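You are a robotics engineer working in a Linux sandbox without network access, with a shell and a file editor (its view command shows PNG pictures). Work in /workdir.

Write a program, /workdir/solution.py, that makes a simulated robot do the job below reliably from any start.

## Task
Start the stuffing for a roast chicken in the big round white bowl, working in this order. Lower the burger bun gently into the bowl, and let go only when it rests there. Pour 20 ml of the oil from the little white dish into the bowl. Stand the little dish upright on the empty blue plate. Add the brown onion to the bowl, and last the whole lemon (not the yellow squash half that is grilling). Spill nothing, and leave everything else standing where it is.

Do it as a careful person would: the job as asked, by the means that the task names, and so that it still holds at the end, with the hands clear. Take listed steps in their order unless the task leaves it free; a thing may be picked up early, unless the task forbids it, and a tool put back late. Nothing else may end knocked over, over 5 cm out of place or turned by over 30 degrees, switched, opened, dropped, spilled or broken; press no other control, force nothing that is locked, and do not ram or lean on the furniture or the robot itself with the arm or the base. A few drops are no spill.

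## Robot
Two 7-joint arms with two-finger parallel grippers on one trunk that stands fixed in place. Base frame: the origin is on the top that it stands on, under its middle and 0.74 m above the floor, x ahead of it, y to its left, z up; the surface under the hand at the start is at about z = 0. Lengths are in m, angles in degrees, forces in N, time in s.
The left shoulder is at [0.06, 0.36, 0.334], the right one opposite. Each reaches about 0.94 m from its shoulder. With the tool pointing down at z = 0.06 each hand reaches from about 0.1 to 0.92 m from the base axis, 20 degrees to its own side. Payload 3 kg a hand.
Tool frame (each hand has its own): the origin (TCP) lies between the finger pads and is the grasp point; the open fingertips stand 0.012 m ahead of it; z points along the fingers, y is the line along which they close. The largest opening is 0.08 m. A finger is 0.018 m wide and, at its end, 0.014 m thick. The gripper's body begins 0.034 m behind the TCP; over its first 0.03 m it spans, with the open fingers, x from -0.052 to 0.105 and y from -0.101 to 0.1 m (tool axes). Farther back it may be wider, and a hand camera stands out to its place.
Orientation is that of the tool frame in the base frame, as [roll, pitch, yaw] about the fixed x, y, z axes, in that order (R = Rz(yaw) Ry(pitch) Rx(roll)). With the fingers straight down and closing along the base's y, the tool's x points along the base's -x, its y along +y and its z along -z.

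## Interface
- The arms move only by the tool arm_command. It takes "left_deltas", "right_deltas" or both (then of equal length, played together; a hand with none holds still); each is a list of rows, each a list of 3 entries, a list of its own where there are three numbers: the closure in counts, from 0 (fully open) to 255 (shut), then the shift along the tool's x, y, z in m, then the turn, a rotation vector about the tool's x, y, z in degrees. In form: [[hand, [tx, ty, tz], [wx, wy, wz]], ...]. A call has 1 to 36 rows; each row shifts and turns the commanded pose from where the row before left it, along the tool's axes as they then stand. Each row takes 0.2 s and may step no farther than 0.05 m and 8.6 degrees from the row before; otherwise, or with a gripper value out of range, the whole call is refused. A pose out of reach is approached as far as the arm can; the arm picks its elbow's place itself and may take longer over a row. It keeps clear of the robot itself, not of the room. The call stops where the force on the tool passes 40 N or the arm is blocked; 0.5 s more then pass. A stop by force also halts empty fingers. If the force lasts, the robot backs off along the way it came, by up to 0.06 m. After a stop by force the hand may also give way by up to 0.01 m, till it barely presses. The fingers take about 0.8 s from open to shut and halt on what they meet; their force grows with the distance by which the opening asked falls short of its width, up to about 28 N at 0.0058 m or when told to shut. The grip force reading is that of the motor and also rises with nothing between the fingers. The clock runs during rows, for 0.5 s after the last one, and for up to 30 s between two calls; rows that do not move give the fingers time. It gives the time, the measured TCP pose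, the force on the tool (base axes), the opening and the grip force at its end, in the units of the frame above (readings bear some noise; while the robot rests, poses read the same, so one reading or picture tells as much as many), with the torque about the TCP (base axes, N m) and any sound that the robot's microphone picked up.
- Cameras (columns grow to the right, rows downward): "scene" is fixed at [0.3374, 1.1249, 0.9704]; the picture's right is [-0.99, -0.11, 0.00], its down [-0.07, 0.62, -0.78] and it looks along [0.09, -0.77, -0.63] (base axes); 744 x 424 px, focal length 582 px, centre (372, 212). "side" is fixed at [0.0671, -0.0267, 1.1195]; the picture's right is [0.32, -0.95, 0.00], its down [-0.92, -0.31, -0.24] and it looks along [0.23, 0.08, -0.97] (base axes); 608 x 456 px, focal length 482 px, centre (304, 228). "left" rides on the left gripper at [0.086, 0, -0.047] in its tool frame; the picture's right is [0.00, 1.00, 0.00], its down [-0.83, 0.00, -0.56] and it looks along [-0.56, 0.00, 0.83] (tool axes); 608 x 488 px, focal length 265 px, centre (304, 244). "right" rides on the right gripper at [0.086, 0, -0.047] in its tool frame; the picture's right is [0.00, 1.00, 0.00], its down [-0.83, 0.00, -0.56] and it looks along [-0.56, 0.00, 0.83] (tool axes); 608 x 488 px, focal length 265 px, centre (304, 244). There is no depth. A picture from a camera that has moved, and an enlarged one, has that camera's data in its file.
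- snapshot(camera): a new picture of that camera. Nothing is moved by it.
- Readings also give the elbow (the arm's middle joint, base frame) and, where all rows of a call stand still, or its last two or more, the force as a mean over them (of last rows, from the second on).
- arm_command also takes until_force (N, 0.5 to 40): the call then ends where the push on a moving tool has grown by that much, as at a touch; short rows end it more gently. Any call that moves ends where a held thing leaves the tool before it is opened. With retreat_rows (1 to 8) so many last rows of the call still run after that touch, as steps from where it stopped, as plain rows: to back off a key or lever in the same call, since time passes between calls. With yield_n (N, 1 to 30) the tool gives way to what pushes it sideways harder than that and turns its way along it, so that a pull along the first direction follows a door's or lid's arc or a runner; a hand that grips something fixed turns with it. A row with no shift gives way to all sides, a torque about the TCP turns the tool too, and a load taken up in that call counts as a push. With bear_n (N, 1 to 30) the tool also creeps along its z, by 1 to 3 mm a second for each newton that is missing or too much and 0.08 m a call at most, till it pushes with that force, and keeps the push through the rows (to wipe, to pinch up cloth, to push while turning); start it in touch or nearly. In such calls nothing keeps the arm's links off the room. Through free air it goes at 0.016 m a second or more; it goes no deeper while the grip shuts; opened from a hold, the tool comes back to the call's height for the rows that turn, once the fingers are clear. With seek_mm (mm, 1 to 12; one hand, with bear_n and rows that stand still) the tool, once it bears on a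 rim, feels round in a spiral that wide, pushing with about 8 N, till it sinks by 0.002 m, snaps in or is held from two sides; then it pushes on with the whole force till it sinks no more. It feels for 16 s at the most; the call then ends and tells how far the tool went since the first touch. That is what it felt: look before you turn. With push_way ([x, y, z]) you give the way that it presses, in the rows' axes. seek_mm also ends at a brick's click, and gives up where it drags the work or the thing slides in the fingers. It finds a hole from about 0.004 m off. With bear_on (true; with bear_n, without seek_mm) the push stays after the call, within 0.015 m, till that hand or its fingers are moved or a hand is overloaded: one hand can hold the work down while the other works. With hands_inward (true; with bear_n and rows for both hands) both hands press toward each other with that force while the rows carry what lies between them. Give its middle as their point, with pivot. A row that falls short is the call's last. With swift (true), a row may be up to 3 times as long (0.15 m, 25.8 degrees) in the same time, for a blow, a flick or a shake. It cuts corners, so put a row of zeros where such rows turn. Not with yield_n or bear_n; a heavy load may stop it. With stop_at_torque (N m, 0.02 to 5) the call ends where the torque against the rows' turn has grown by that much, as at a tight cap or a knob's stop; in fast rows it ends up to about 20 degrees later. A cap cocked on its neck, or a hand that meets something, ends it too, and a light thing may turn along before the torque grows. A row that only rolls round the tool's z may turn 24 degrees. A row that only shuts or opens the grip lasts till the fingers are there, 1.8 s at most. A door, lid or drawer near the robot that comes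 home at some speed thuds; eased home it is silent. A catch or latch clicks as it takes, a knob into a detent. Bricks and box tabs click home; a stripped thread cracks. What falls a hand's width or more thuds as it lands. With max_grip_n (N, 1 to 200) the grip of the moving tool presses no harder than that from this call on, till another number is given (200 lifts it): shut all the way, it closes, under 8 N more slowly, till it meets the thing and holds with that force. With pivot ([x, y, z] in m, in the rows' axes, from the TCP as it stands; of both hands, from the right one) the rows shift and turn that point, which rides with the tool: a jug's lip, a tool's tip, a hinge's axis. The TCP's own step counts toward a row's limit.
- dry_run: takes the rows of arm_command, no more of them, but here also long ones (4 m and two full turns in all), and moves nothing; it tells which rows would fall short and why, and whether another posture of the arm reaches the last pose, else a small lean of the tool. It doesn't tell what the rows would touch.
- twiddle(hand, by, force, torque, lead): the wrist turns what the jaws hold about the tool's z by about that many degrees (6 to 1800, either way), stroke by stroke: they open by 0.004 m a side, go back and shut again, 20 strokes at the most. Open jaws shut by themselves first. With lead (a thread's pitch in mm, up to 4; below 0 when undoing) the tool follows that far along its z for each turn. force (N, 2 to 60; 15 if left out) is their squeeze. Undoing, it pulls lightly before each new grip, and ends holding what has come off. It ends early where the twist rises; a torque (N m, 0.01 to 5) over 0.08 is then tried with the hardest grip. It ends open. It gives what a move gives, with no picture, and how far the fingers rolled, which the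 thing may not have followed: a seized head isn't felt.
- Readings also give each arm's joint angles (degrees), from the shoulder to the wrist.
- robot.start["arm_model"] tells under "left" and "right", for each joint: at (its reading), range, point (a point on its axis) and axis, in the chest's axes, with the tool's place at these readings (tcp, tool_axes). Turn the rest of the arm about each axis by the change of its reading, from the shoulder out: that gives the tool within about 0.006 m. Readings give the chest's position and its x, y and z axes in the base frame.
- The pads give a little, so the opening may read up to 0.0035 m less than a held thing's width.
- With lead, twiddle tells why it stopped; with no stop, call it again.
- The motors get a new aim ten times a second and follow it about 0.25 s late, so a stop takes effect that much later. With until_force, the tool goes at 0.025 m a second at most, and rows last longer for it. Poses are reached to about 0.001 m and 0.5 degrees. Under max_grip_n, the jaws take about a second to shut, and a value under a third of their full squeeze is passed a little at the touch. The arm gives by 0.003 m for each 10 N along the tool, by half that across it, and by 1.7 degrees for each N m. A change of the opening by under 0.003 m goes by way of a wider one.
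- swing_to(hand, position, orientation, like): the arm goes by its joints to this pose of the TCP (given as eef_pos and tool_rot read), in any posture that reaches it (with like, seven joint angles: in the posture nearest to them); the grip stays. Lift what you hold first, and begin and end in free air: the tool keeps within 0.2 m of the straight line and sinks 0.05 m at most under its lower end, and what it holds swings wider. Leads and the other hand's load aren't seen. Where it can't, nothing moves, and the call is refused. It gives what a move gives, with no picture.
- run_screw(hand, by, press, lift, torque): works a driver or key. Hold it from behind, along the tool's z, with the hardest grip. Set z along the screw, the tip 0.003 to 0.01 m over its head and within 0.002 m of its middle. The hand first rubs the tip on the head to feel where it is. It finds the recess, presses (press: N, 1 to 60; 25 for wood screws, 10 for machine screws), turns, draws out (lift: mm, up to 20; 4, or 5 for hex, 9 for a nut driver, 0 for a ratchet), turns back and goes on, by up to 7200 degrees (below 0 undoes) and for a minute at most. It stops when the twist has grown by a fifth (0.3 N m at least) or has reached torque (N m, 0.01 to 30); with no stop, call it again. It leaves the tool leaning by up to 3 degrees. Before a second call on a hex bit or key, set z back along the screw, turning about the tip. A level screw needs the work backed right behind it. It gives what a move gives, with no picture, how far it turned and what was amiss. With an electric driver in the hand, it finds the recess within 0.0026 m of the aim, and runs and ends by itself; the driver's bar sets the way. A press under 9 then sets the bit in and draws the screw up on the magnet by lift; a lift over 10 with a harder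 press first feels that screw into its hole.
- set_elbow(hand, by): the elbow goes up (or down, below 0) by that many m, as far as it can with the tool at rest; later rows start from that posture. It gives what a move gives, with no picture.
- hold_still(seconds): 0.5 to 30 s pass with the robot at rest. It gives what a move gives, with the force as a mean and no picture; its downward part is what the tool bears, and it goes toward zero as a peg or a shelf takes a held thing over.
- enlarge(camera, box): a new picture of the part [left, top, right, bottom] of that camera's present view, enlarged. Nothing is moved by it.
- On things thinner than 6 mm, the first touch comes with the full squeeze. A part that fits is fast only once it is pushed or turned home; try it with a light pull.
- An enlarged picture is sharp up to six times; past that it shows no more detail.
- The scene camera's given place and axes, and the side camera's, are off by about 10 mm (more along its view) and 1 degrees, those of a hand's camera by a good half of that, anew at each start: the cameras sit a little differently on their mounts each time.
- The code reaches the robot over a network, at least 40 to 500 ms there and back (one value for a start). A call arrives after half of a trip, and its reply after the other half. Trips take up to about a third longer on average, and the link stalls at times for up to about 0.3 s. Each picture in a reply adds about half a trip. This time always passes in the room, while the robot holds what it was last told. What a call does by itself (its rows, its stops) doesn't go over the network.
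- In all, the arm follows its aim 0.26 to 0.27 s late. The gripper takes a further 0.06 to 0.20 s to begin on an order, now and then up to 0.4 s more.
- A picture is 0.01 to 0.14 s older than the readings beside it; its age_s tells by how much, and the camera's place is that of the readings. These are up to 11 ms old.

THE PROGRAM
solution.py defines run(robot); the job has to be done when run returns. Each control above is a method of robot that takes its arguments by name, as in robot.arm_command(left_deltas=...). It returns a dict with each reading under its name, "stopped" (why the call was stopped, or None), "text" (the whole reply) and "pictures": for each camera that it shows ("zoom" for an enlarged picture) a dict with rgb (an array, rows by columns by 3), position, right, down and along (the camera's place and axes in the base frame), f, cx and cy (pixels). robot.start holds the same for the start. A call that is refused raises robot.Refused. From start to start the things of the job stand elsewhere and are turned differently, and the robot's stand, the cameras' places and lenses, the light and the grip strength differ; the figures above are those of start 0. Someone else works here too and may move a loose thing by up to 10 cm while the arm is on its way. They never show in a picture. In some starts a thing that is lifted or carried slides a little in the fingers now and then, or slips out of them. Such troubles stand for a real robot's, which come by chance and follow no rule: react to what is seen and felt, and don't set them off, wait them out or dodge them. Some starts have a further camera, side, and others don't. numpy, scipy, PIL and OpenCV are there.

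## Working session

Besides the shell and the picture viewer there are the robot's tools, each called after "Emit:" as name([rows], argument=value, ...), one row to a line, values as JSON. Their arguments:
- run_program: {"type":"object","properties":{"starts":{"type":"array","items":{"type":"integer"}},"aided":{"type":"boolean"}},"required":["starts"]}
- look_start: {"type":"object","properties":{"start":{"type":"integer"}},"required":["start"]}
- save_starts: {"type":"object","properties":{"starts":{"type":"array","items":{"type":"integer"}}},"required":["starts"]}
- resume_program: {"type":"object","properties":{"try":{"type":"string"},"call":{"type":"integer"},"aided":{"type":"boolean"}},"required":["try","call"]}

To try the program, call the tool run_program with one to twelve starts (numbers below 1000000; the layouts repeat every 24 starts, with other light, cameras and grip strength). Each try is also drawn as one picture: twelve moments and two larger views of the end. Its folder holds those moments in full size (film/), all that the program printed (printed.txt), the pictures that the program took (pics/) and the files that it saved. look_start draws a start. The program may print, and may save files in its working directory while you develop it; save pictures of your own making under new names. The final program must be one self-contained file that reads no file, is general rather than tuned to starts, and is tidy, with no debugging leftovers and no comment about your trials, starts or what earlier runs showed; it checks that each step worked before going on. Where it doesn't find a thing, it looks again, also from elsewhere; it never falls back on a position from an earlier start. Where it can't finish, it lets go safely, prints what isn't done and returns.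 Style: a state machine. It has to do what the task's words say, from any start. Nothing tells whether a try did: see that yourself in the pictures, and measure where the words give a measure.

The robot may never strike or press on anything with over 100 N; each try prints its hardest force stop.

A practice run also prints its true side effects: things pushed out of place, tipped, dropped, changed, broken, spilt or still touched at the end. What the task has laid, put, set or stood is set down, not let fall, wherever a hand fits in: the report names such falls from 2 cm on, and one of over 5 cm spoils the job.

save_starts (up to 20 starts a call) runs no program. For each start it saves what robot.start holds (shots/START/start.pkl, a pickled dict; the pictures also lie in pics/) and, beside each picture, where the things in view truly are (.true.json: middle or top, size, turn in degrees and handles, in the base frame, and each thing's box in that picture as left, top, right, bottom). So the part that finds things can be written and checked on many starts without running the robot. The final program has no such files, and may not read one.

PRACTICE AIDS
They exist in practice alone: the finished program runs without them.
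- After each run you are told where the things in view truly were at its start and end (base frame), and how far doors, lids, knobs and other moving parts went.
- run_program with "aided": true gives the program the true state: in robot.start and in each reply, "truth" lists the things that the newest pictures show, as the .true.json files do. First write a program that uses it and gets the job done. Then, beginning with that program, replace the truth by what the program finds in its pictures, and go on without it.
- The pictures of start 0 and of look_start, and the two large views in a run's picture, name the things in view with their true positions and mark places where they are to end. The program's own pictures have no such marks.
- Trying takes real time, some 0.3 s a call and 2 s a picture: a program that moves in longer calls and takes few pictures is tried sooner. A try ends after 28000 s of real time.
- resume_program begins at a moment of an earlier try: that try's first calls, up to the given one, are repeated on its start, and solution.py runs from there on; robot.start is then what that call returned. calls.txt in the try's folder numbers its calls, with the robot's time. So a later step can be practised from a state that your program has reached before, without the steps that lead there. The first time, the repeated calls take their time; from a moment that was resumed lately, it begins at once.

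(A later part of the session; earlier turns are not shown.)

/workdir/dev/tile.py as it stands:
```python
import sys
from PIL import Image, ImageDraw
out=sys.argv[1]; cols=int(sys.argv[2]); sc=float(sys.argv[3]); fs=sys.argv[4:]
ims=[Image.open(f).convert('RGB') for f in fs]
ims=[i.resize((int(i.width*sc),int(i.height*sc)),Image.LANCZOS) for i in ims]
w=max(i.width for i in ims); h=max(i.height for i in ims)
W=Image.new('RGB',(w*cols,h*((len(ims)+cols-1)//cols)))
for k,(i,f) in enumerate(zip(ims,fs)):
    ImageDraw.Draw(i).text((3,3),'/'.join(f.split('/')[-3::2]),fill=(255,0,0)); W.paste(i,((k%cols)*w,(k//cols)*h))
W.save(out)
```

```bash
cd /workdir && cat dev/src/d_vision.py dev/src/e_mount.py dev/src/e_oil.py
```

```text
# ---------------------------------------------------------------- seeing

class Eye:
    """A hand camera's mount in the tool frame: as it is given, and as it has been found to be."""

    def __init__(self, picture, pose):
        self.given_frame = np.array([picture[key] for key in ("right", "down", "along")]) @ axes(pose)
        self.given_place = (np.array(picture["position"]) - pose[:3]) @ axes(pose)
        self.shift, self.turn = np.zeros(3), np.zeros(3)

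    def placed(self, tcp, tool):
        """The camera's position and axes in the base frame."""
        tool = tool @ Rotation.from_rotvec(self.turn).as_matrix()
        return tcp + tool @ (self.given_place + self.shift), self.given_frame @ tool.T


class View:
    """A hand camera's picture, balanced on its own white."""

    def __init__(self, picture, eye, gap):
        self.eye, self.gap = eye, gap
        given = np.array([picture[key] for key in ("right", "down", "along")])
        self.tool = Rotation.from_matrix(given.T @ eye.given_frame).as_matrix()
        self.tcp = np.array(picture["position"]) - self.tool @ eye.given_place
        self.focus, self.middle = picture["f"], np.array([picture["cx"], picture["cy"]]) - 0.5
        self.rgb = cv2.GaussianBlur(np.asarray(picture["rgb"], np.float32), (0, 0), 0.8)
        most, least = self.rgb.max(2), self.rgb.min(2)
        white = np.median(self.rgb[(least >= 0.7 * most) & (most >= 0.6 * np.percentile(least, 90))], axis=0)
        self.colour = self.rgb / np.maximum(np.nan_to_num(white), 1.0)
        self.hue, self.saturation, self.value = cv2.split(cv2.cvtColor(self.colour, cv2.COLOR_RGB2HSV))
        self.place()

    def place(self):
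        """Take over the mount as it is known now, and mark what the fingers hide."""
        self.position, self.frame = self.eye.placed(self.tcp, self.tool)
        self.hidden = np.ones(self.hue.shape, np.uint8)
        self.hidden[3:-25, 3:-3] = 0
        for side in (-1, 1):
            finger = [(x, side * (self.gap / 2 + y), z) for x in (-0.0115, 0.0115)
                      for y, z in ((-0.002, 0.012), (0.015, 0.012), (-0.002, -0.04), (0.034, -0.04))]
            self.hide(finger)

    def hide(self, points):
        """Mark as hidden what lies behind these points of the tool frame."""
        corners = self.pixels(self.tcp + points @ self.tool.T)
        cv2.fillConvexPoly(self.hidden, cv2.convexHull(corners.astype(np.int32)), 1)

    def pixels(self, points):
        seen = (points - self.position) @ self.frame.T
        return self.middle + self.focus * seen[..., :2] / np.maximum(seen[..., 2:], 1e-3)

    def rays(self, pixels):
        flat = (pixels - self.middle) / self.focus
        rays = np.concatenate([flat, np.ones_like(flat[..., :1])], -1) @ self.frame
        return rays / length(rays)[..., None]

    def sample(self, image, points, outside=0.0):
        """What the image holds where the points appear."""
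        pixels = self.pixels(points)
        return ndimage.map_coordinates(np.asarray(image, np.float32), [pixels[..., 1], pixels[..., 0]],
                                       order=1, cval=outside)

    def shows(self, points):
        return self.sample(self.hidden, points, 1.0) < 0.5

    def mask(self, name):
        """Pixels in that thing's colour."""
        low, high, strength = HUES[name]
        return (self.hue > low) & (self.hue < high) & (self.saturation > strength) & (self.value > 0.2)


def outlines(view, name):
    """For each patch in that food's colour, the rays along its edge."""
    coloured = view.mask(name) & (view.hidden == 0)
    mask = cv2.morphologyEx(coloured.astype(np.uint8), cv2.MORPH_CLOSE, np.ones((5, 5)))
    mask = cv2.morphologyEx(mask, cv2.MORPH_OPEN, np.ones((5, 5)))
    cut = cv2.dilate(view.hidden, np.ones((7, 7)))
    warmth = view.colour[..., 0] - view.colour[..., 2]
    steps = np.linspace(-3, 4, 15)
    for edge in cv2.findContours(mask, cv2.RETR_EXTERNAL, cv2.CHAIN_APPROX_NONE)[0]:
        patch = cv2.drawContours(np.zeros_like(mask), [edge], 0, 1, cv2.FILLED) > 0
        if patch.sum() < 200 or coloured[patch].mean() < 0.85:
            continue
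        if np.median(warmth[patch]) < WARMTH[name] or np.median(view.saturation[patch]) < 0.48:
            continue
        edge = edge[np.linspace(0, len(edge), int(np.clip(len(edge) / 4, 80, 160)), endpoint=False).astype(int), 0]
        along = np.roll(edge, -2, 0) - np.roll(edge, 2, 0)
        outward = along[:, ::-1] * [-1, 1] / (length(along)[:, None] + 1e-6)
        lines = edge[:, None] + steps[:, None] * outward[:, None]
        fall = np.maximum(-np.gradient(ndimage.map_coordinates(warmth, lines.T[::-1], order=1).T, axis=1), 1e-4)
        sharp = edge + outward * (fall ** 3 @ steps / (fall ** 3).sum(1))[:, None]
        sharp = sharp[cut[edge[:, 1], edge[:, 0]] == 0]
        beside = ndimage.map_coordinates(view.value, (edge + 6 * outward).T[::-1], order=0, mode="nearest")
        on_grill = np.mean(beside < 0.35) > 0.6
        if len(sharp) >= 40 and not on_grill:
            yield view.rays(sharp)


def fit_food(view, name, rays, at, axis):
    """The food near this place whose silhouette runs along the rays; its quality is the share of it found."""
    shape = SHAPES[name]
    steps = np.linspace(-0.045, 0.045, 19)[:, None, None]

    def placed(values):
        return Thing(name, values[:3], heading(bearing(axis) + 1000 * values[3]) if shape.lying else UP)

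    def misses(values, rays):
        nearest = rays @ (values[:3] - view.position)
        return placed(values).distance(view.position + (nearest[:, None] + steps) * rays).min(0)

    values = np.r_[at, 0.0] if shape.lying else at
    for scale in (0.005, 0.0015):
        near = rays[np.abs(misses(values, rays)) < 3.5 * scale]
        if len(near) < 20:
            return Thing(name, at, axis, 0.0)
        values = least_squares(lambda v: np.r_[misses(v, near), 0.04 * (v[:3] - at)], values,
                               loss="cauchy", f_scale=scale, max_nfev=25).x
    thing = placed(values)
    sight = thing.at - view.position
    close = rays[np.abs(misses(values, rays)) < 0.002 + 0.003 * length(sight)]
    side = np.cross(sight, view.frame[0])
    around = np.arctan2(close @ side * length(sight), close @ np.cross(sight, side))
    thing.quality = len(set(np.floor(around * 8 / np.pi))) / 16
    return thing


def find_foods(view, name):
    """All patches of a picture that have this food's colour, shape and size."""
    shape, found = SHAPES[name], []
    for rays in outlines(view, name):
        sight = rays.mean(0) / length(rays.mean(0))
        spread = np.median(length(rays - sight))
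        at = view.position + sight * np.median(length(shape.outline)) / spread
        if not -0.15 < at[2] < 0.3:
            continue
        axis = UP
        if shape.lying:
            level = view.position + rays * (at[2] - view.position[2]) / rays[:, 2:]
            axis = np.linalg.svd(level - level.mean(0))[2][0]
        thing = fit_food(view, name, rays, at, axis)
        if thing.quality >= 0.55:
            found.append(thing)
    return found


def fit_vessel(view, name, at):
    """The standing vessel whose rim shows near this place; its quality is the share found of the rim in view."""
    radius, height = RIMS[name]
    spokes = heading(np.arange(0.0, 360.0, 4.0))
    grain = max(0.0012, length(at - view.position) / view.focus * 0.8)
    steps = np.linspace(-6, 6, 37) * grain
    centre = at + height * UP
    for _ in range(3):
        points = centre + (radius + steps)[:, None] * spokes[:, None]
        if name == "plate":
            marks = -ndimage.gaussian_filter1d(view.sample(view.saturation, points), 3, order=1) * 3
        else:
            marks = -ndimage.gaussian_filter1d(view.sample(view.colour[..., 1], points), 3, order=2) * 9
        marks *= np.exp(-(steps / grain / 7) ** 2)
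        shown = view.shows(points[:, 18])
        usable = shown & (marks.max(1) > 0.003)
        if usable.sum() < 25:
            return Thing(name, at, quality=0.0)
        out, slopes = steps[marks.argmax(1)][usable], np.c_[spokes[usable, :2], np.ones(usable.sum())]
        fit = least_squares(lambda v: np.r_[slopes @ v - out, v[2]], np.zeros(3), loss="cauchy", f_scale=grain)
        centre[:2] += fit.x[:2]
    close = np.abs(fit.fun[:-1]) < 0.6 * grain + 0.015 * radius
    return Thing(name, centre - height * UP, quality=close.sum() / (0.8 * shown.sum() + 0.2 * len(spokes)))


def coloured_as(view, thing):
    """Whether a vessel shows its own colours: blue, white, or white round oil."""
    radius, height = RIMS[thing.name]
    spokes = heading(np.arange(0.0, 360.0, 10.0))

    def share(mask, size, z):
        points = thing.at + z * UP + size * radius * spokes
        return np.sum((view.sample(mask, points) > 0.5) & view.shows(points)) / max(12, view.shows(points).sum())

    white = (view.saturation < 0.2) & (view.value > 0.55)
    if thing.name == "plate":
        return share(view.mask("plate"), 0.9, height) > 0.6
    if thing.name == "bowl":
        return share(white, 0.95, height) > 0.6
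    oil = view.mask("dish") & (view.colour[..., 0] - view.colour[..., 2] < WARMTH["lemon"])
    return share(white, 1.0, height) > 0.6 and share(oil, 0.35, 0.022) > 0.6


def find_vessels(view, name):
    """All circles of this vessel's size and colours in a picture."""
    radius, height = RIMS[name]
    cell = radius / 16 if name == "dish" else 0.004
    xs, ys = np.arange(0.0, 0.95, cell), np.arange(-0.85, 0.7, cell)
    plane = np.stack(np.meshgrid(xs, ys, [height], indexing="ij"), -1)[:, :, 0]
    blur = max(0.3, 0.4 * cell * view.focus / view.position[2])
    flat = view.sample(cv2.GaussianBlur(view.colour[..., 1], (0, 0), blur), plane)
    dx, dy = np.gradient(flat)
    seen = ndimage.binary_erosion(view.shows(plane), iterations=2)
    grain = (dx + 1j * dy) ** 2 / (dx ** 2 + dy ** 2 + 0.012 ** 2) * seen
    span = np.arange(-int(radius / cell) - 4, int(radius / cell) + 5)
    offsets = span[:, None] + 1j * span
    ring = np.exp(-(np.abs(offsets) - radius / cell) ** 2 / 2)
    ring = ring / ring.sum() * np.exp(2j * np.angle(offsets))
    votes = sum(cv2.filter2D(part(grain), -1, part(ring), borderType=cv2.BORDER_CONSTANT) for part in (np.real, np.imag))
    peaks = np.argwhere((votes > 0.2) & (votes == ndimage.maximum_filter(votes, 15)))
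    found = []
    for i, j in peaks[np.argsort(-votes[tuple(peaks.T)])][:20]:
        guess = Thing(name, [xs[i], ys[j], 0.0])
        if coloured_as(view, guess):
            thing = fit_vessel(view, name, guess.at)
            if thing.quality >= 0.6:
                found.append(thing)
    return found


def find(view, name):
    """Everything in a picture that looks like this thing and is at a height where it can be."""
    found = find_foods(view, name) if name in FOODS else find_vessels(view, name)
    return [thing for thing in found if -0.02 < thing.at[2] < (0.19 if name == "bun" else 0.1)]


def find_again(view, known):
    """The thing where it was, or else near there; None if this picture does not show it."""
    if known.name in FOODS:
        rays = np.concatenate([np.zeros((0, 3)), *outlines(view, known.name)])
        guesses = known.at + np.r_[[np.zeros(3)], 0.022 * heading(np.arange(0.0, 360.0, 60.0))]
        found = [fit_food(view, known.name, rays, guess, known.axis) for guess in guesses]
        found = [thing for thing in found if thing.quality >= 0.5 and abs(thing.at[2] - known.at[2]) < 0.025]
    else:
        found = [fit_vessel(view, known.name, known.at)]
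        found = [thing for thing in found if thing.quality >= 0.6 and coloured_as(view, thing)]
    if not found or max(thing.quality for thing in found) < 0.75:
        found += [thing for thing in find(view, known.name) if apart(thing.at, known.at) < 0.15]
    return max(found, key=lambda thing: thing.quality - 3 * length(thing.at - known.at), default=None)


def find_in_bowl(views, name, bowl):
    """A food that lies in the bowl, where others may hide a part of it; None unless two pictures agree on it."""
    views = sorted((view for view in views if view.shows(bowl.at[None])[0]), key=lambda view: apart(view.position, bowl.at))
    found = []
    for view in views[:4]:
        rays = np.concatenate([np.zeros((0, 3)), *outlines(view, name)])
        guesses = bowl.at + 0.045 * UP + 0.045 * heading(np.arange(0.0, 360.0, 30.0))
        found.append(max((fit_food(view, name, rays, guess, UP) for guess in guesses), key=lambda thing: thing.quality))
    found = [thing for thing in found if thing.quality >= 0.55 and 0.02 < thing.at[2] < 0.1]
    return next((a for a, b in itertools.combinations(found, 2) if length(a.at - b.at) < 0.025), None)


def agreed(views, name):
    """The sightings (view, thing) of one thing on which the most pictures agree."""
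    sightings = [(view, thing) for view in views for thing in find(view, name)]
    groups = [[(view, thing) for view, thing in sightings if length(thing.at - middle.at) < 0.03]
              for _, middle in sightings]
    groups = [group for group in groups if len({id(view) for view, _ in group}) >= 2]
    return max(groups, key=lambda group: sum(thing.quality for _, thing in group), default=[])


PAD_OUTLINE = np.array([(9, 9.2, -6), (9, 8.8, 9.1), (9, -1.2, 9), (-9, 0.2, -5.9), (-9, 8.6, -5.9),
                        (8, 8.5, -5.7)]) / 1000.0          # two runs of corners, from the finger's face


def shift_by_pads(views):
    """How far a hand camera sits from its given place, told by where the dark finger pads appear."""
    view = views[-1]
    brightest = np.sqrt(np.max([each.rgb.mean(2) for each in views], axis=0))
    shares, ends = np.linspace(0.1, 0.9, 9)[:, None, None], np.array([0, 1, 3, 4])
    edge = (PAD_OUTLINE[ends] * (1 - shares) + PAD_OUTLINE[ends + 1] * shares).reshape(-1, 3)
    along = np.tile(PAD_OUTLINE[ends + 1] - PAD_OUTLINE[ends], (len(shares), 1))
    points, outward = [], []
    for side in (-1, 1):
        here, ahead = (view.tcp + (local + [0, view.gap / 2, 0]) * [1, side, 1] @ view.tool.T
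                       for local in (edge, edge + 0.01 * along))
        tangent = view.pixels(ahead) - view.pixels(here)
        points.append(here)
        outward.append(side * tangent[:, ::-1] * [-1, 1] / length(tangent)[:, None])
    points, outward = np.concatenate(points), np.concatenate(outward)
    best = np.zeros(3)
    for step, count, width in ((0.002, 13, 3.0), (0.0007, 4, 1.5), (0.0002, 4, 1.0)):
        shade = cv2.GaussianBlur(brightest, (0, 0), width)
        grid = best + step * (np.indices((2 * count + 1,) * 3).reshape(3, -1).T - count)
        pixels = view.pixels(points - (grid @ view.tool.T)[:, None])
        outer, inner = (ndimage.map_coordinates(shade, (pixels + way * width * outward).T[::-1], order=1)
                        for way in (1, -1))
        best = grid[np.argmax((outer - inner).mean(0))]
    return best


def reconcile(sightings, eyes):
    """Places of the things, and turns of these cameras' mounts, that suit all the sightings best."""
    names = list(sightings)
    first = np.array([np.median([thing.at for _, thing in sightings[name]], axis=0) for name in names])
    marks = [(k, view, thing.quality, RIMS[name][1] * UP if name in RIMS else np.zeros(3), thing.at)
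             for k, name in enumerate(names) for view, thing in sightings[name]]
    seen = [view.frame @ (at + rim - view.position) for _, view, _, rim, at in marks]
    held = np.array([[0.0, 0.0, 30.0 if name in RIMS else 0.2] for name in names])

    def misses(values):
        moves = values[:first.size].reshape(-1, 3)
        for eye, turn in zip(eyes, values[first.size:].reshape(-1, 3)):
            eye.turn = turn
        errors = [(held * moves).ravel(), 0.1 * values[first.size:]]
        for (k, view, quality, rim, _), was in zip(marks, seen):
            position, frame = view.eye.placed(view.tcp, view.tool)
            now = frame @ (first[k] + moves[k] + rim - position)
            errors.append(quality ** 2 * (now / length(now) - was / length(was)))
        return np.concatenate(errors)

    best = least_squares(misses, np.zeros(first.size + 3 * len(eyes)), loss="soft_l1", f_scale=0.002, max_nfev=20).x
    misses(best)
    places = first + best[:first.size].reshape(-1, 3)
    surest = {name: max(sightings[name], key=lambda s: s[1].quality - apart(s[0].position, s[1].at))[1] for name in names}
    return {name: Thing(name, at, surest[name].axis) for name, at in zip(names, places)}


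RIM_EDGES = ((0.039, 0.0295), (0.042, 0.028), (0.038, 0.0245))      # inner edge, outer edge, the wall just below
DISH_INSIDE = np.array([(0.0, 3.0), (20.0, 3.0), (27.5, 7.5), (33.0, 12.5), (36.2, 17.5), (38.0, 22.5), (39.0, 30.0)]) / 1000.0
OIL_AT_LEVEL = ((0.006, 0.0095, 0.0134, 0.019, 0.022), (0.0, 4.0, 15.0, 35.0, 47.0))       # m, and ml


def edge_contrast(view, image, points, along, width):
    """By how much an image is brighter to the right of curves through these points than to their left."""
    pixels = view.pixels(points)
    tangent = view.pixels(points + 0.001 * along) - pixels
    across = width * tangent[..., ::-1] * [-1, 1] / length(tangent)[..., None]
    image = cv2.GaussianBlur(image, (0, 0), 0.5 * width)
    right, left = (ndimage.map_coordinates(image, (pixels + way * across).T[::-1], order=1).T for way in (1, -1))
    return right - left


def fit_held_dish(view, dish):
    """The dish as it sits between the fingers now, found from where it was by both edges of its rim."""
    spokes = Rotation.align_vectors([dish.axis], [UP])[0].apply(heading(np.arange(0.0, 360.0, 6.0)))
    inner, outer, wall = (dish.at + z * dish.axis + r * spokes for r, z in RIM_EDGES)
    seen = view.shows(inner)
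    far = seen & (spokes @ (view.position - dish.at) < 0.02)
    points = np.r_[inner[seen], outer[far], wall[far]] - view.tcp
    along = np.cross(dish.axis, np.r_[spokes[seen], spokes[far]])
    whiteness = np.sqrt(view.colour.min(2))
    oily = cv2.GaussianBlur(np.float32(view.colour[..., 2] < 0.9 * view.colour[..., 1]), (0, 0), 2)
    doubt = np.array([0.003, 0.001, 0.008, 0.14, 0.07])           # shifts along and turns about the tool's axes
    best = np.zeros(5)
    for step, counts, width in ((0.3, (1, 1, 6, 6, 1), 4.0), (0.2, [2] * 5, 2.5), (0.08, [2] * 5, 1.5), (0.04, [2] * 5, 1.5)):
        grid = best + step * np.array(list(itertools.product(*(range(-n, n + 1) for n in counts))))
        turns = Rotation.from_rotvec((grid * doubt)[:, 3:] @ view.tool.T[:2]).as_matrix().swapaxes(1, 2)
        shifts = view.tcp + (grid * doubt)[:, :3] @ view.tool.T
        placed = shifts[:, None] + points @ turns
        marks = edge_contrast(view, whiteness, placed[:, :len(along)], along @ turns, width)
        marks[:, seen.sum():] = np.abs(marks[:, seen.sum():])
        scores = np.tanh(marks / 0.06).mean(1) - 0.6 * view.sample(oily, placed[:, len(along):]).mean(1)
        k = np.argmax(scores - 0.004 * (grid ** 2).sum(1))
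        best = grid[k]
    return Thing("dish", shifts[k] + (dish.at - view.tcp) @ turns[k], dish.axis @ turns[k], scores[k])


def oil_in(view, dish):
    """The ml of oil in a dish that is about level, told by the oil's far edge; None if that does not show."""
    spokes = Rotation.align_vectors([dish.axis], [UP])[0].apply(heading(np.arange(0.0, 360.0, 4.0)))
    spokes = spokes[spokes @ (dish.at - view.position) > 0.03]
    levels = np.arange(0.004, 0.022, 0.0001)[:, None]
    radii = np.interp(levels, *DISH_INSIDE.T[::-1])
    heights = levels - radii * spokes[:, 2] / dish.axis[2]
    points = dish.at + heights[..., None] * dish.axis + np.interp(heights, *DISH_INSIDE.T[::-1])[..., None] * spokes
    marks = edge_contrast(view, view.colour[..., 2], points, np.cross(dish.axis, spokes), 1.5)
    scores = (np.tanh(marks / 0.1) * view.shows(points)).mean(1)
    return np.interp(levels[scores.argmax(), 0], *OIL_AT_LEVEL) if scores.max() > 0.35 else None
```

```bash
cd /workdir && cat dev/src/f_room.py dev/src/g_plan.py; cat dev/exp_pour.py
```

```text
# ---------------------------------------------------------------- the room

def bare(view):
    """Pixels of empty table, floor or plate: wide, even patches that are white or bluish."""
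    smooth = np.log(cv2.medianBlur(view.colour, 5) + 0.05)
    warmth = cv2.GaussianBlur(smooth[..., 0] + smooth[..., 1] - 2 * smooth[..., 2], (0, 0), 1.2)
    rough = (np.hypot(*np.gradient(smooth[..., 1])) > 0.018) | (np.hypot(*np.gradient(warmth)) > 0.014)
    plain = ~rough & (view.value > 0.25) & (view.saturation < 0.35) | view.mask("plate")
    patches, count = ndimage.label(ndimage.binary_opening(plain & (view.hidden == 0), iterations=2))
    red, green, blue = (ndimage.mean(view.colour[..., k], patches, np.arange(count + 1)) for k in range(3))
    wide = (np.bincount(patches.ravel()) > 1000) & ((green > 0.8) & (red < 1.1 * blue) | (red < 0.92 * blue))
    wide[0] = False
    return cv2.morphologyEx(wide[patches].astype(np.uint8), cv2.MORPH_CLOSE, np.ones((9, 9)))


class Clutter:
    """Everything else on the table: the space that no picture shows to be empty."""

    CORNER, CELL, CELLS = np.array([0.15, -0.9, 0.025]), 0.01, (80, 165, 30)

    def __init__(self, views, things):
        points = self.CORNER + self.CELL * np.moveaxis(np.indices(self.CELLS), 0, -1)
        seen, empty = np.zeros(self.CELLS, int), np.zeros(self.CELLS, bool)
        for view in views:
            seen += view.shows(points)
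            empty |= view.sample(bare(view), points) > 0.99
        for thing in things:
            top = thing.at[2] + thing.shape.outline[:, 1].max()
            size = max(thing.shape.radius, thing.shape.outline[-1, 1])
            empty |= (apart(points, thing.at) < size + 0.022) & (points[..., 2] < top + 0.08)
        parts, _ = ndimage.label(ndimage.binary_opening((seen >= 2) & ~empty, np.ones((2, 2, 2))))
        standing = np.isin(parts, parts[..., :3]) & (parts > 0)
        self.solid = (parts > 0) & (ndimage.distance_transform_edt(~standing) * self.CELL < 0.1)
        self.field = ndimage.distance_transform_edt(~self.solid) * self.CELL

    def distance(self, points):
        cells = (points - self.CORNER) / self.CELL
        beyond = length(cells - np.clip(cells, 0, np.array(self.CELLS) - 1)) * self.CELL
        return np.hypot(ndimage.map_coordinates(self.field, np.moveaxis(cells, -1, 0), order=1, mode="nearest"), beyond)


class Post:
    """An upright cylinder on the table."""

    def __init__(self, at, radius, top):
        self.at, self.radius, self.top = at, radius, top

    def distance(self, points):
        out, above = apart(points, self.at) - self.radius, points[..., 2] - self.top
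        return np.hypot(np.maximum(out, 0), np.maximum(above, 0)) + np.minimum(np.maximum(out, above), 0)


class Rod:
    """A round bar with round ends."""

    def __init__(self, a, b, radius):
        self.a, self.along, self.radius = a, b - a, radius

    def distance(self, points):
        share = np.clip((points - self.a) @ self.along / (self.along @ self.along), 0, 1)
        return length(points - self.a - share[..., None] * self.along) - self.radius


def robot_parts(arm, other):
    """What one arm's hand has to keep clear of: both columns, the mast and the links of the other arm."""
    _, _, (points,), (hinges,) = other.forward(other.joints[None])
    return [Rod(arm.shoulder * [1, 1, 0], arm.shoulder, 0.08), Rod(np.zeros(3), 1.2 * UP, 0.05),
            Rod(other.shoulder * [1, 1, 0], points[3], 0.08), Rod(points[3], points[4], 0.08),
            Rod(other.shoulder - 0.075 * hinges[1], other.shoulder + 0.075 * hinges[1], 0.08)]


# ---------------------------------------------------------------- planning

Grip = namedtuple("Grip", "opening force snug thinnest standoff")     # snug: the widest gap of a good hold
GRIPS = {"bun": Grip(0.068, 3.0, 0.026, 0.01, 0.05), "dish": Grip(0.02, 8.0, 0.0065, 0.0012, 0.035),
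         "onion": Grip(0.08, 15.0, 0.078, 0.055, 0.055), "lemon": Grip(0.08, 15.0, 0.075, 0.042, 0.05)}
AROUND = np.arange(0.0, 360.0, 10.0)
PITCHES = (0.0, -20.0, 20.0)
ONION_GRIPS = ((42.0, 0.007), (32.0, 0.011), (-22.0, 0.015), (0.0, 0.018))     # pitch, and how far back its tip keeps the hand
RIM_LEAN = 16.0                 # the slope of the dish's wall
TILT_TO_KEEP = ((4.0, 10.0, 15.0, 24.0, 35.0), (43.0, 36.0, 31.3, 25.0, 19.0))      # ml, and the dish's tilt that keeps them
PLATE_FLOOR = 0.006
LAY_STEPS = ((60, 0.05, 0.22), (55, 0.055, 0.135), (50, 0.055, 0.09), (40, 0.056, 0.079), (30, 0.058, 0.071))


def hand_balls(gap):
    """Fingers, body, camera and wrist as balls (x, y, z, radius) in the tool frame."""
    fingers = [(x, side * (gap / 2 + size), z, size) for side in (-1, 1) for x in (-0.003, 0.003)
               for z, size in ((0.005, 0.007), (-0.005, 0.007), (-0.015, 0.01), (-0.026, 0.013))]
    palm = [(x, y, -0.05, 0.016) for x in (-0.008, 0.008) for y in np.linspace(-0.086, 0.086, 9)]
    body = [(0.0, y, -0.075, 0.032) for y in np.linspace(-0.072, 0.072, 5)]
    rest = [(-0.036, 0.0, -0.062, 0.018), (0.084, 0.0, -0.056, 0.028), (0.05, 0.0, -0.08, 0.025),
            (0.0, 0.0, -0.125, 0.045), (0.0, 0.0, -0.17, 0.05), (0.0, 0.0, -0.22, 0.06)]
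    return np.array(fingers + palm + body + rest)


class Held:
    """A thing in a hand, placed in the tool frame."""

    def __init__(self, thing, pose):
        self.name, self.shape, self.taken_at, self.side = thing.name, thing.shape, pose, np.sign(pose[5])
        self.offset, self.axis = self.gripped = (thing.at - pose[:3]) @ axes(pose), thing.axis @ axes(pose)
        self.oil = []

    def thing(self, pose):
        return Thing(self.name, pose[:3] + axes(pose) @ self.offset, axes(pose) @ self.axis, doubt=0.01)

    def watch(self, view):
        """Follow a dish's slides and read its oil in the hand's picture; mark what the held thing hides."""
        if self.name == "dish":
            offset, axis = self.gripped
            dish = fit_held_dish(view, Thing("dish", view.tcp + view.tool @ offset, view.tool @ axis))
            seen = (dish.at - view.tcp) @ view.tool, dish.axis @ view.tool
            if dish.quality > 0.4:
                slid = seen[0][2] - offset[2] > 0.003 or length(seen[1] - axis) > 0.045
                self.offset, self.axis = seen if slid else self.gripped
                if dish.axis[2] > 0.99 and (oil := oil_in(view, dish)) is not None:
                    self.oil.append(oil)
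        view.hide(self.balls()[:, :3])

    def upright(self, yaw, tilt=0.0):
        """The tool's angles at which the thing stands upright, or tilts away from the fingers."""
        x, y, z = DOWNWARD @ self.axis
        return [yaw, -np.degrees(np.arcsin(x)), np.degrees(np.arctan2(y, z)) - self.side * tilt]

    def pose_with(self, point, at, angles):
        """The tool pose with these angles that brings a point of the tool frame to a place."""
        pose = np.r_[at, angles]
        return shifted(pose, -axes(pose) @ point)

    def balls(self):
        """Points on its surface, as balls of no size."""
        spokes = Rotation.align_vectors([self.axis], [UP])[0].apply(heading(AROUND[::3]))
        points = np.concatenate([self.offset + z * self.axis + r * spokes for r, z in self.shape.outline])
        return np.c_[points, np.zeros(len(points))]


def clearances(obstacles, poses, balls):
    """The least room between the balls and each obstacle, for each pose."""
    points = poses[..., None, :3] + balls[:, :3] @ axes(poses).swapaxes(-1, -2)
    return np.stack([(each.distance(points) - balls[:, 3]).min(-1) for each in obstacles], -1)


def effort(arm, routes, balls, obstacles):
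    """How awkward each route is for an arm: close to things, to its joints' ends or to its reach."""
    routes = arm.unwound_routes(routes)
    joints, worst = np.tile(arm.joints, (len(routes), 1)), np.zeros(len(routes))
    for poses in arm.between(arm.aim, routes[:, 0], np.linspace(0, 1, 9)[1:]).swapaxes(0, 1):
        joints = arm.follow(joints, poses)[0]
    for poses in routes.swapaxes(0, 1):
        joints, miss, points = arm.follow(joints, poses, 6)
        forearm = points[:, 3:4] + np.linspace(0, 1, 4)[:, None] * (points[:, 4:5] - points[:, 3:4])
        room = np.minimum(clearances(obstacles, poses, balls),
                          np.stack([each.distance(forearm).min(1) - 0.07 for each in obstacles], -1))
        spare = np.minimum(joints - arm.low, arm.high - joints)
        stretch = length(points[:, 4] - arm.shoulder)
        worst = np.maximum(worst, np.exp(-room / 0.01).sum(1) + np.exp(-spare / 0.12).sum(1)
                           + np.exp((stretch - 0.71) / 0.015) + miss / 0.004)
    return worst + np.abs(routes[:, 0, 3] - arm.aim[3]) / 2000


def way_over(arm, goal, balls, obstacles):
    """Up, across and down to the goal, as low as is clear; it may bow inward and slant away from the other arm."""
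    def raised(pose):
        away = pose[:3] - arm.shoulder * [1, -1, 1]
        rise = max(0.0, z - pose[2])
        return shifted(pose, rise * UP + slant * min(rise, 0.12) * (length(away[:2]) < 0.32) * heading(bearing(away)))

    near_start, near_goal = clearances(obstacles, np.array([arm.aim, goal]), balls) - 0.005
    tried = []
    for z, bow, slant in itertools.product(np.arange(0.2, HIGH + 0.02, 0.03), (0.0, 0.08, 0.15), (0.0, 0.5, 1.0)):
        middle = arm.between(raised(arm.aim), raised(goal), [0.5])[0]
        middle[:3] -= bow * (apart(middle, arm.shoulder) > 0.58) * heading(bearing(middle[:3] - arm.shoulder))
        way = np.array([arm.aim, raised(arm.aim), middle, raised(goal), goal])
        poses = arm.between(way[:-1], way[1:], np.linspace(0, 1, 12)).reshape(-1, 6)
        steps = np.diff(poses, axis=0, prepend=poses[:1])
        gone = np.cumsum(length(steps[:, :2]) + 0.002 * length(steps[:, 3:]))[:, None]
        needed = np.minimum(near_start + 0.2 * gone, near_goal + 0.2 * (gone[-1] - gone))
        lack = np.max(np.minimum(needed, 0.045) - clearances(obstacles, poses, balls))
        tried.append((max(lack, 0.0) + 0.02 * z, way if bow else np.delete(way, 2, 0)))
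        if lack <= 0:
            break
    way = min(tried, key=lambda each: each[0])[1]
    return [pose for last, pose in zip(way, way[1:]) if np.abs(pose - last).max() > 0.001]


def grip_routes(thing):
    """Ways in to take hold of a thing, and what speaks against each."""
    middle = np.r_[thing.at[:2], thing.shape.seat if thing.at[2] < thing.shape.seat + 0.01 else thing.at[2]]
    if thing.name == "bun":
        grips = [(leaning(middle + 0.003 * UP - 0.041 * heading(toward), toward, 78.0, side), 0.0)
                 for toward in AROUND for side in (-1, 1)]
    elif thing.name == "dish":
        grips = [(backed(leaning(middle + 0.017 * UP - 0.0376 * heading(toward), toward, RIM_LEAN, side), 0.012), 0.0)
                 for toward in AROUND for side in (-1, 1)]
    elif thing.name == "onion":
        grips = [(backed(np.r_[middle, yaw, pitch, 0.0], back), 100 * (back - 0.007))
                 for yaw in AROUND for pitch, back in ONION_GRIPS]
    else:
        grips = [(backed(np.r_[middle, bearing(thing.axis) + skew, pitch, 0.0], 0.002),
                  (wrap(2 * skew) / 70) ** 2 + abs(pitch) / 100)
                 for skew in AROUND if abs(wrap(2 * skew)) <= 80 for pitch in PITCHES]
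    routes = [[backed(grip, 0.11), backed(grip, GRIPS[thing.name].standoff), grip] for grip, _ in grips]
    return np.array(routes), np.array([dislike for _, dislike in grips])


def lay_routes(held, bowl):
    """Ways down into the bowl with the bun: the hand rights itself as it sinks, to clear the rim."""
    return np.array([[leaning(bowl.at - out * heading(toward) + z * UP, toward, lean, held.side)
                      for lean, out, z in LAY_STEPS] for toward in AROUND]), 0.0


def pour_routes(held, bowl, bun, tilt):
    """Ways to bring the dish's lip over the free part of the bowl and to tilt the dish about it."""
    routes, dislike = [], []
    free = heading(bearing(bowl.at - bun.at))
    for toward in AROUND:
        yaw = toward - 90.0 * held.side
        level = axes(np.r_[np.zeros(3), held.upright(yaw)])
        lip = held.offset + (0.03 * UP + held.shape.radius * heading(toward)) @ level
        spot = bowl.at + 0.042 * free - 0.008 * heading(toward)
        routes.append([held.pose_with(lip, spot + z * UP, held.upright(yaw, angle))
                       for z, angle in ((0.19, 0.0), (0.11, 0.0), (0.105, 17.0), (0.102, tilt - 5.0), (0.1, tilt))])
        dislike.append((apart(spot - held.shape.radius * heading(toward), bowl.at) / 0.1) ** 2)
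    return np.array(routes), np.array(dislike)


def stand_routes(held, plate):
    """Ways down onto the middle of the plate with the dish."""
    return np.array([[held.pose_with(held.offset, plate.at + z * UP, held.upright(yaw))
                      for z in (0.14, 0.06, PLATE_FLOOR)] for yaw in AROUND]), 0.0


def add_routes(held, bowl, contents):
    """Ways down into the bowl with a round food, ending where it or the open hand would touch."""
    spots = [bowl.at + out * heading(angle) + 0.16 * UP for out in (0.02, 0.04, 0.052, 0.064) for angle in AROUND[::2]]
    poses = np.array([held.pose_with(held.offset, spot, [yaw, pitch, 0.0])
                      for spot in spots for yaw in AROUND[::2] for pitch in PITCHES])
    balls = np.r_[held.balls()[::2], hand_balls(min(WIDEST, 2 * held.shape.radius + 0.01))]
    for _ in range(7):
        poses[:, 2] -= clearances([bowl] + contents, poses, balls).min(1)
    dislike = (poses[:, 2] + (axes(poses) @ held.offset)[:, 2]) / 0.02 + np.abs(poses[:, 4]) / 150
    best = np.argsort(dislike)[:400]
    return (np.array([[at_height(pose, 0.2), shifted(pose, 0.035 * UP), pose] for pose in poses[best]]),
            dislike[best] - dislike.min())

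def run(robot):
    global _SPY,_JOB
    _SPY=_Spy(robot); _JOB=J=Job(_SPY); J.survey(); J.todo.remove('bun'); spot=J.room['dish'].at.copy()
    final={10:28.,11:31.3,15:35.,2:31.3}[FINAL_KEY(_SPY)]
    J.pick(); arm=J.arm; H=J.held; _b.print('gap',arm.gap,'oil',H.oil)
    yaw=arm.aim[3]; toward=yaw+90*H.side
    def pose(t):
        level=axes(np.r_[np.zeros(3),H.upright(yaw)]); lip=H.offset+(.03*UP+.042*heading(toward))@level
        return H.pose_with(lip,spot+.042*heading(toward)+.11*UP,H.upright(yaw,t))
    def see(tag):
        H.oil.clear(); v=View(_SPY.snapshot(camera=arm.name)['pictures'][arm.name],J.eyes[arm],arm.gap); o,a=H.gripped
        d=fit_held_dish(v,Thing('dish',v.tcp+v.tool@o,v.tool@a)); t=_SPY.raw['dish']
        _b.print(tag,'true tilt',t.get('tilt'),'seen %.1f q%.2f'%(np.degrees(np.arccos(d.axis[2])),d.quality),'inhand z true',_f((np.array(t['centre'])-arm.pose[:3])@axes(arm.pose)),'seen',_f((d.at+.015*d.axis-v.tcp)@v.tool),'oil',oil_in(v,d) if d.axis[2]>.99 else '')
    J.move([pose(0)],SLOW); J.rest(1); see('level')
    for t,wait in ((final-8,8),(final-4,10),(final,13)):
        J.move([pose(17)],SLOW); J.move([pose(t)],(.002,1.)); J.rest(wait); see('at %.1f'%t); J.move([pose(0)],(.008,3)); J.rest(2); see('   level')
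    J.put_back()
def FINAL_KEY(s):
    c=s.raw['dish']['centre']; return min({10:(.247,-.287),11:(.44,-.239),15:(.285,-.424)}.items(),key=lambda kv:np.hypot(kv[1][0]-c[0],kv[1][1]-c[1]))[0]
```

```bash
cd /workdir && ls runs | tail -40; for s in 10 11 15; do echo == $s; cat runs/025_start$s/printed.txt | cut -c1-220; ls runs/025_start$s/pics | tr '\n' ' '; done; cat dev/dishpics.py dev/t_oil2.py dev/lib.py
```

```text
014_start57
014_start63
014_start65
015_start0
016_start0
016_start1
016_start2
017_start0
017_start1
017_start2
017_start3
017_start4
017_start5
018_start0
018_start3
018_start6
018_start7
019_start10
019_start11
019_start12
019_start13
019_start14
019_start15
019_start8
019_start9
020_start12
020_start14
020_start7
021_start12
021_start14
021_start7
022_start12
022_start7
023_start11
023_start3
024_start11
024_start7
025_start10
025_start11
025_start15
== 10
gap 0.0031 oil [np.float64(39.00000000000017)]
level true tilt 1 seen 1.8 q0.48 inhand z true (0,-34,26) seen (1,-36,26) oil 37.00000000000017
at 20.0 true tilt 21 seen 20.5 q0.28 inhand z true (0,-34,26) seen (1,-36,26) oil 
   level true tilt 1 seen 1.2 q0.50 inhand z true (0,-34,26) seen (1,-36,26) oil 33.21428571428585
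at 24.0 true tilt 25 seen 18.5 q0.27 inhand z true (0,-34,25) seen (3,-38,22) oil 
   level true tilt 1 seen 0.3 q0.57 inhand z true (0,-35,26) seen (0,-35,26) oil 27.142857142857263
at 28.0 true tilt 29 seen 28.1 q0.35 inhand z true (0,-34,25) seen (1,-36,25) oil 
   level true tilt 1 seen 1.6 q0.55 inhand z true (0,-34,25) seen (1,-36,26) oil 21.785714285714388
000_left.json 000_left.png 000_right.json 000_right.png 000_scene.json 000_scene.png 000_side.json 000_side.png 003_left.json 003_left.png 004_right.json 004_right.png 007_left.json 007_left.png 008_right.json 008_right.png 010_left.json 010_left.png 011_right.json 011_right.png 014_left.json 014_left.png 015_right.json 015_right.png 018_left.json 018_left.png 019_right.json 019_right.png 021_left.json 021_left.png 022_right.json 022_right.png 028_left.json 028_left.png 033_left.json 033_left.png 036_left.json 036_left.png 044_left.json 044_left.png 048_left.json 048_left.png 054_left.json 054_left.png 058_left.json 058_left.png 064_left.json 064_left.png 067_left.json 067_left.png 074_left.json 074_left.png 077_left.json 077_left.png == 11
gap 0.0047 oil [np.float64(35.80000000000016)]
level true tilt 0 seen 1.7 q0.49 inhand z true (0,-34,24) seen (1,-34,23) oil 37.80000000000017
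at 23.3 true tilt 23 seen 22.3 q0.35 inhand z true (0,-35,27) seen (-2,-34,26) oil 
   level true tilt 1 seen 2.4 q0.50 inhand z true (1,-35,27) seen (3,-33,24) oil 25.71428571428583
at 27.3 true tilt 27 seen 24.6 q0.36 inhand z true (0,-34,27) seen (-3,-35,28) oil 
   level true tilt 1 seen 1.9 q0.51 inhand z true (0,-34,28) seen (2,-33,24) oil 19.642857142857245
at 31.3 true tilt 31 seen 32.7 q0.32 inhand z true (1,-35,27) seen (-1,-33,26) oil 
   level true tilt 1 seen 2.1 q0.47 inhand z true (1,-34,27) seen (2,-33,24) oil 16.78571428571438
000_left.json 000_left.png 000_right.json 000_right.png 000_scene.json 000_scene.png 000_side.json 000_side.png 003_left.json 003_left.png 004_right.json 004_right.png 007_left.json 007_left.png 008_right.json 008_right.png 010_left.json 010_left.png 011_right.json 011_right.png 014_left.json 014_left.png 015_right.json 015_right.png 018_left.json 018_left.png 019_right.json 019_right.png 021_left.json 021_left.png 022_right.json 022_right.png 029_right.json 029_right.png 034_right.json 034_right.png 038_right.json 038_right.png 046_right.json 046_right.png 049_right.json 049_right.png 055_right.json 055_right.png 059_right.json 059_right.png 065_right.json 065_right.png 069_right.json 069_right.png 075_right.json 075_right.png 078_right.json 078_right.png == 15
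gap 0.0033 oil [np.float64(39.40000000000017)]
level true tilt 1 seen 1.1 q0.42 inhand z true (0,34,25) seen (-1,35,25) oil 35.00000000000015
Traceback (most recent call last):
  File "solution.py", line 1403, in run
    J.move([pose(17)],SLOW); J.move([pose(t)],(.002,1.)); J.rest(wait); see('at %.1f'%t); J.move([pose(0)],(.008,3)); J.rest(2); see('   level')
    ~~~~~~^^^^^^^^^^^^^^^^^
  File "solution.py", line 948, in move
    raise Setback(stopped)
<run_path>.Setback: the arm fell short
000_left.json 000_left.png 000_right.json 000_right.png 000_scene.json 000_scene.png 000_side.json 000_side.png 003_left.json 003_left.png 004_right.json 004_right.png 007_left.json 007_left.png 008_right.json 008_right.png 010_left.json 010_left.png 011_right.json 011_right.png 014_left.json 014_left.png 015_right.json 015_right.png 018_left.json 018_left.png 019_right.json 019_right.png 021_left.json 021_left.png 022_right.json 022_right.png 028_left.json 028_left.png 033_left.json 033_left.png 036_left.json 036_left.png 044_left.json 044_left.png 048_left.json 048_left.png exec(open('/workdir/dev/lib.py').read())
import re
def dish_cases(d):
    """(view, held, truth inhand, tilt, poured?, true tilt at pour)"""
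    V,E,things,S=survey_views(d); P=runpics(d)[12:]; out=[]; state=None; k=0; tr=None; ptilt=0; poured=False
    for l in open(d+'/log.txt').read().split('\n'):
        m=re.match(r'== (\w+)',l)
        if m and m.group(1)!='seek': state=m.group(1)
        m=re.match(r'\s+#(\d+) (\d+)s (\w+) (.) \((\S+)\) gap ([\d.]+)',l)
        if m: hand='left' if m.group(4)=='l' else 'right'; tcp=np.array([int(x) for x in m.group(5).split(',')])/1e3; gap=float(m.group(6))/1e3
        m=re.search(r'truth dish .*?\) (tilt (\d+))? inhand\((\S+)\)',l)
        if m:
            tr=(np.array([int(x) for x in m.group(3).split(',')]),int(m.group(2) or 0))
            if tr[1]>22: ptilt=tr[1]
        if l.strip().startswith('look') and state in('pour','stand_dish'):
            for j in range(k,len(P)):
                if P[j]['cam']==hand and length(FakeArm(P[j]).pose[:3]-tcp)<.004:
                    out.append((View(P[j],E[hand],gap),FakeArm(P[j]).pose,tr,state=='stand_dish',ptilt,P[j]['file'])); k=j+1; break
    return out
if __name__=='__main__':
    C={}
    for d in sorted(glob.glob('runs/018_start*')+glob.glob('runs/019_start*')+['runs/017_start%d'%i for i in (1,2,4,5)]):
        if d.endswith(('start9','start14')): continue
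        c=dish_cases(d); c=c if len(c)<8 else c[:4]+c[4::5]
        C[d]=[(pic_(f),v.eye.__dict__,v.gap,pose,tr,poured,pt,f) for v,pose,tr,poured,pt,f in c]; print(d,len(c))
    pickle.dump(C,open('/tmp/dishcases.pkl','wb'))
exec(open('/workdir/dev/t_oil.py').read().split("if __name__")[0])
R=[]
for d,cs in C.items():
    for i,c in enumerate(cs):
        v,d0,pose=case(c); th=fit_held_dish(v,d0); tr=c[4]; s=np.sign(tr[0][1])
        ih=((th.at+.015*th.axis-pose[:3])@axes(pose)*1e3-tr[0])*[1,s,1]; lv,q=oil_level(v,th)
        toward=heading(pose[3]+90*s); droop=np.degrees(np.arcsin(th.axis@toward)); side=np.degrees(np.arcsin(th.axis@heading(pose[3])))
        R.append((*ih,droop,side,tr[1],th.quality,lv*1e3,q,c[5],tr[0][2]))
        if abs(ih[1])>1.7 or abs(np.hypot(droop,side)-tr[1])>1.8: print(d,i,np.round(R[-1],1))
R=np.array(R); g=R[:,-1]<30
print('mean',R[g].mean(0)); print('std',R[g].std(0)); print('min',R[g].min(0)); print(R[~g].round(1))
for p in (0,1): print('level',p,R[g&(R[:,9]==p),7].mean(),R[g&(R[:,9]==p),7].std())
import sys,glob; sys.path.insert(0,'/workdir/dev')
from common import *
load_=load; pic_=pic; save_=save; tile_=tile
exec(''.join(open(f).read() for f in sorted(glob.glob('/workdir/dev/src/*.py'))))
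TN={'bun':'burger bun','onion':'onion','lemon':'lemon','bowl':'white vegetable bowl','dish':'white oil dish','plate':'blue meat plate'}
CAM=np.array([[0,1,0],[-0.8259,0,-0.5638],[-0.5638,0,0.8259]])
class FakeArm:
    def __init__(s,c,gap=0.08):
        F=np.array([c['right'],c['down'],c['along']]); R=F.T@CAM
        s.pose=np.r_[c['position']-R@[0.086,0,-0.047],Rotation.from_matrix(R@DOWNWARD).as_euler('ZYX',degrees=True)]; s.gap=gap
def truth(n):
    s,T=load_(n%24); G={k:np.array(T[v]['centre']) for k,v in TN.items() if v in T}
    for k in ('bowl','dish','plate'):
        if k in G: G[k][2]=0
    G['onion'][2]=.026
    return G,T
np.set_printoptions(precision=4,suppress=True,linewidth=180)
def nominal_eye():
    s,_=load_(0); return Eye(s['pictures']['right'],Arm(s,'right').pose)
def survey_views(d,n=12):
    P=runpics(d)[:n]; V=[]; E={h:nominal_eye() for h in HANDS}
    for h in HANDS:
        Q=[View(p,E[h],.08) for p in P if p['cam']==h]; E[h].shift=shift_by_pads(Q)
        for v in Q: v.place()
        V+=Q
    S={k:agreed(V,k) for k in SHAPES}; S={k:v for k,v in S.items() if v}
    things=reconcile(S,list(E.values()))
    for v in V: v.place()
    return V,E,things,S
def heightmap(C,G=None,T=None):
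    H=np.where(C.solid.any(2),(C.solid*np.arange(1,C.CELLS[2]+1)).max(2)*.01+.015,0)
    im=cv2.applyColorMap((H/.32*255).clip(0,255).astype(np.uint8),cv2.COLORMAP_TURBO)[:,:,::-1].copy(); im[H==0]=235
    im=cv2.resize(im,None,fx=4,fy=4,interpolation=cv2.INTER_NEAREST)
    px=lambda p:(int(((p[1]-C.CORNER[1])/.01+.5)*4),int(((p[0]-C.CORNER[0])/.01+.5)*4))
    for k,g in (G or {}).items(): cv2.circle(im,px(g),int(SHAPES[k].radius*400),(0,0,0),1)
    for k,t in (T or {}).items():
        if 'size' in t and k not in TN.values() and 'foot_top_z' in t: cv2.putText(im,'%d'%(100*t['foot_top_z'][1]),px(t['centre']),0,.4,(255,0,255)); cv2.circle(im,px(t['centre']),2,(255,0,255),-1)
    return im
```

```bash
cd /workdir && python3 dev/tile.py /tmp/a.png 3 0.9 runs/025_start10/pics/{036,044,048,074,077}_left.png runs/025_start11/pics/{038,046,075,078}_right.png
```

```text
(no output)
```

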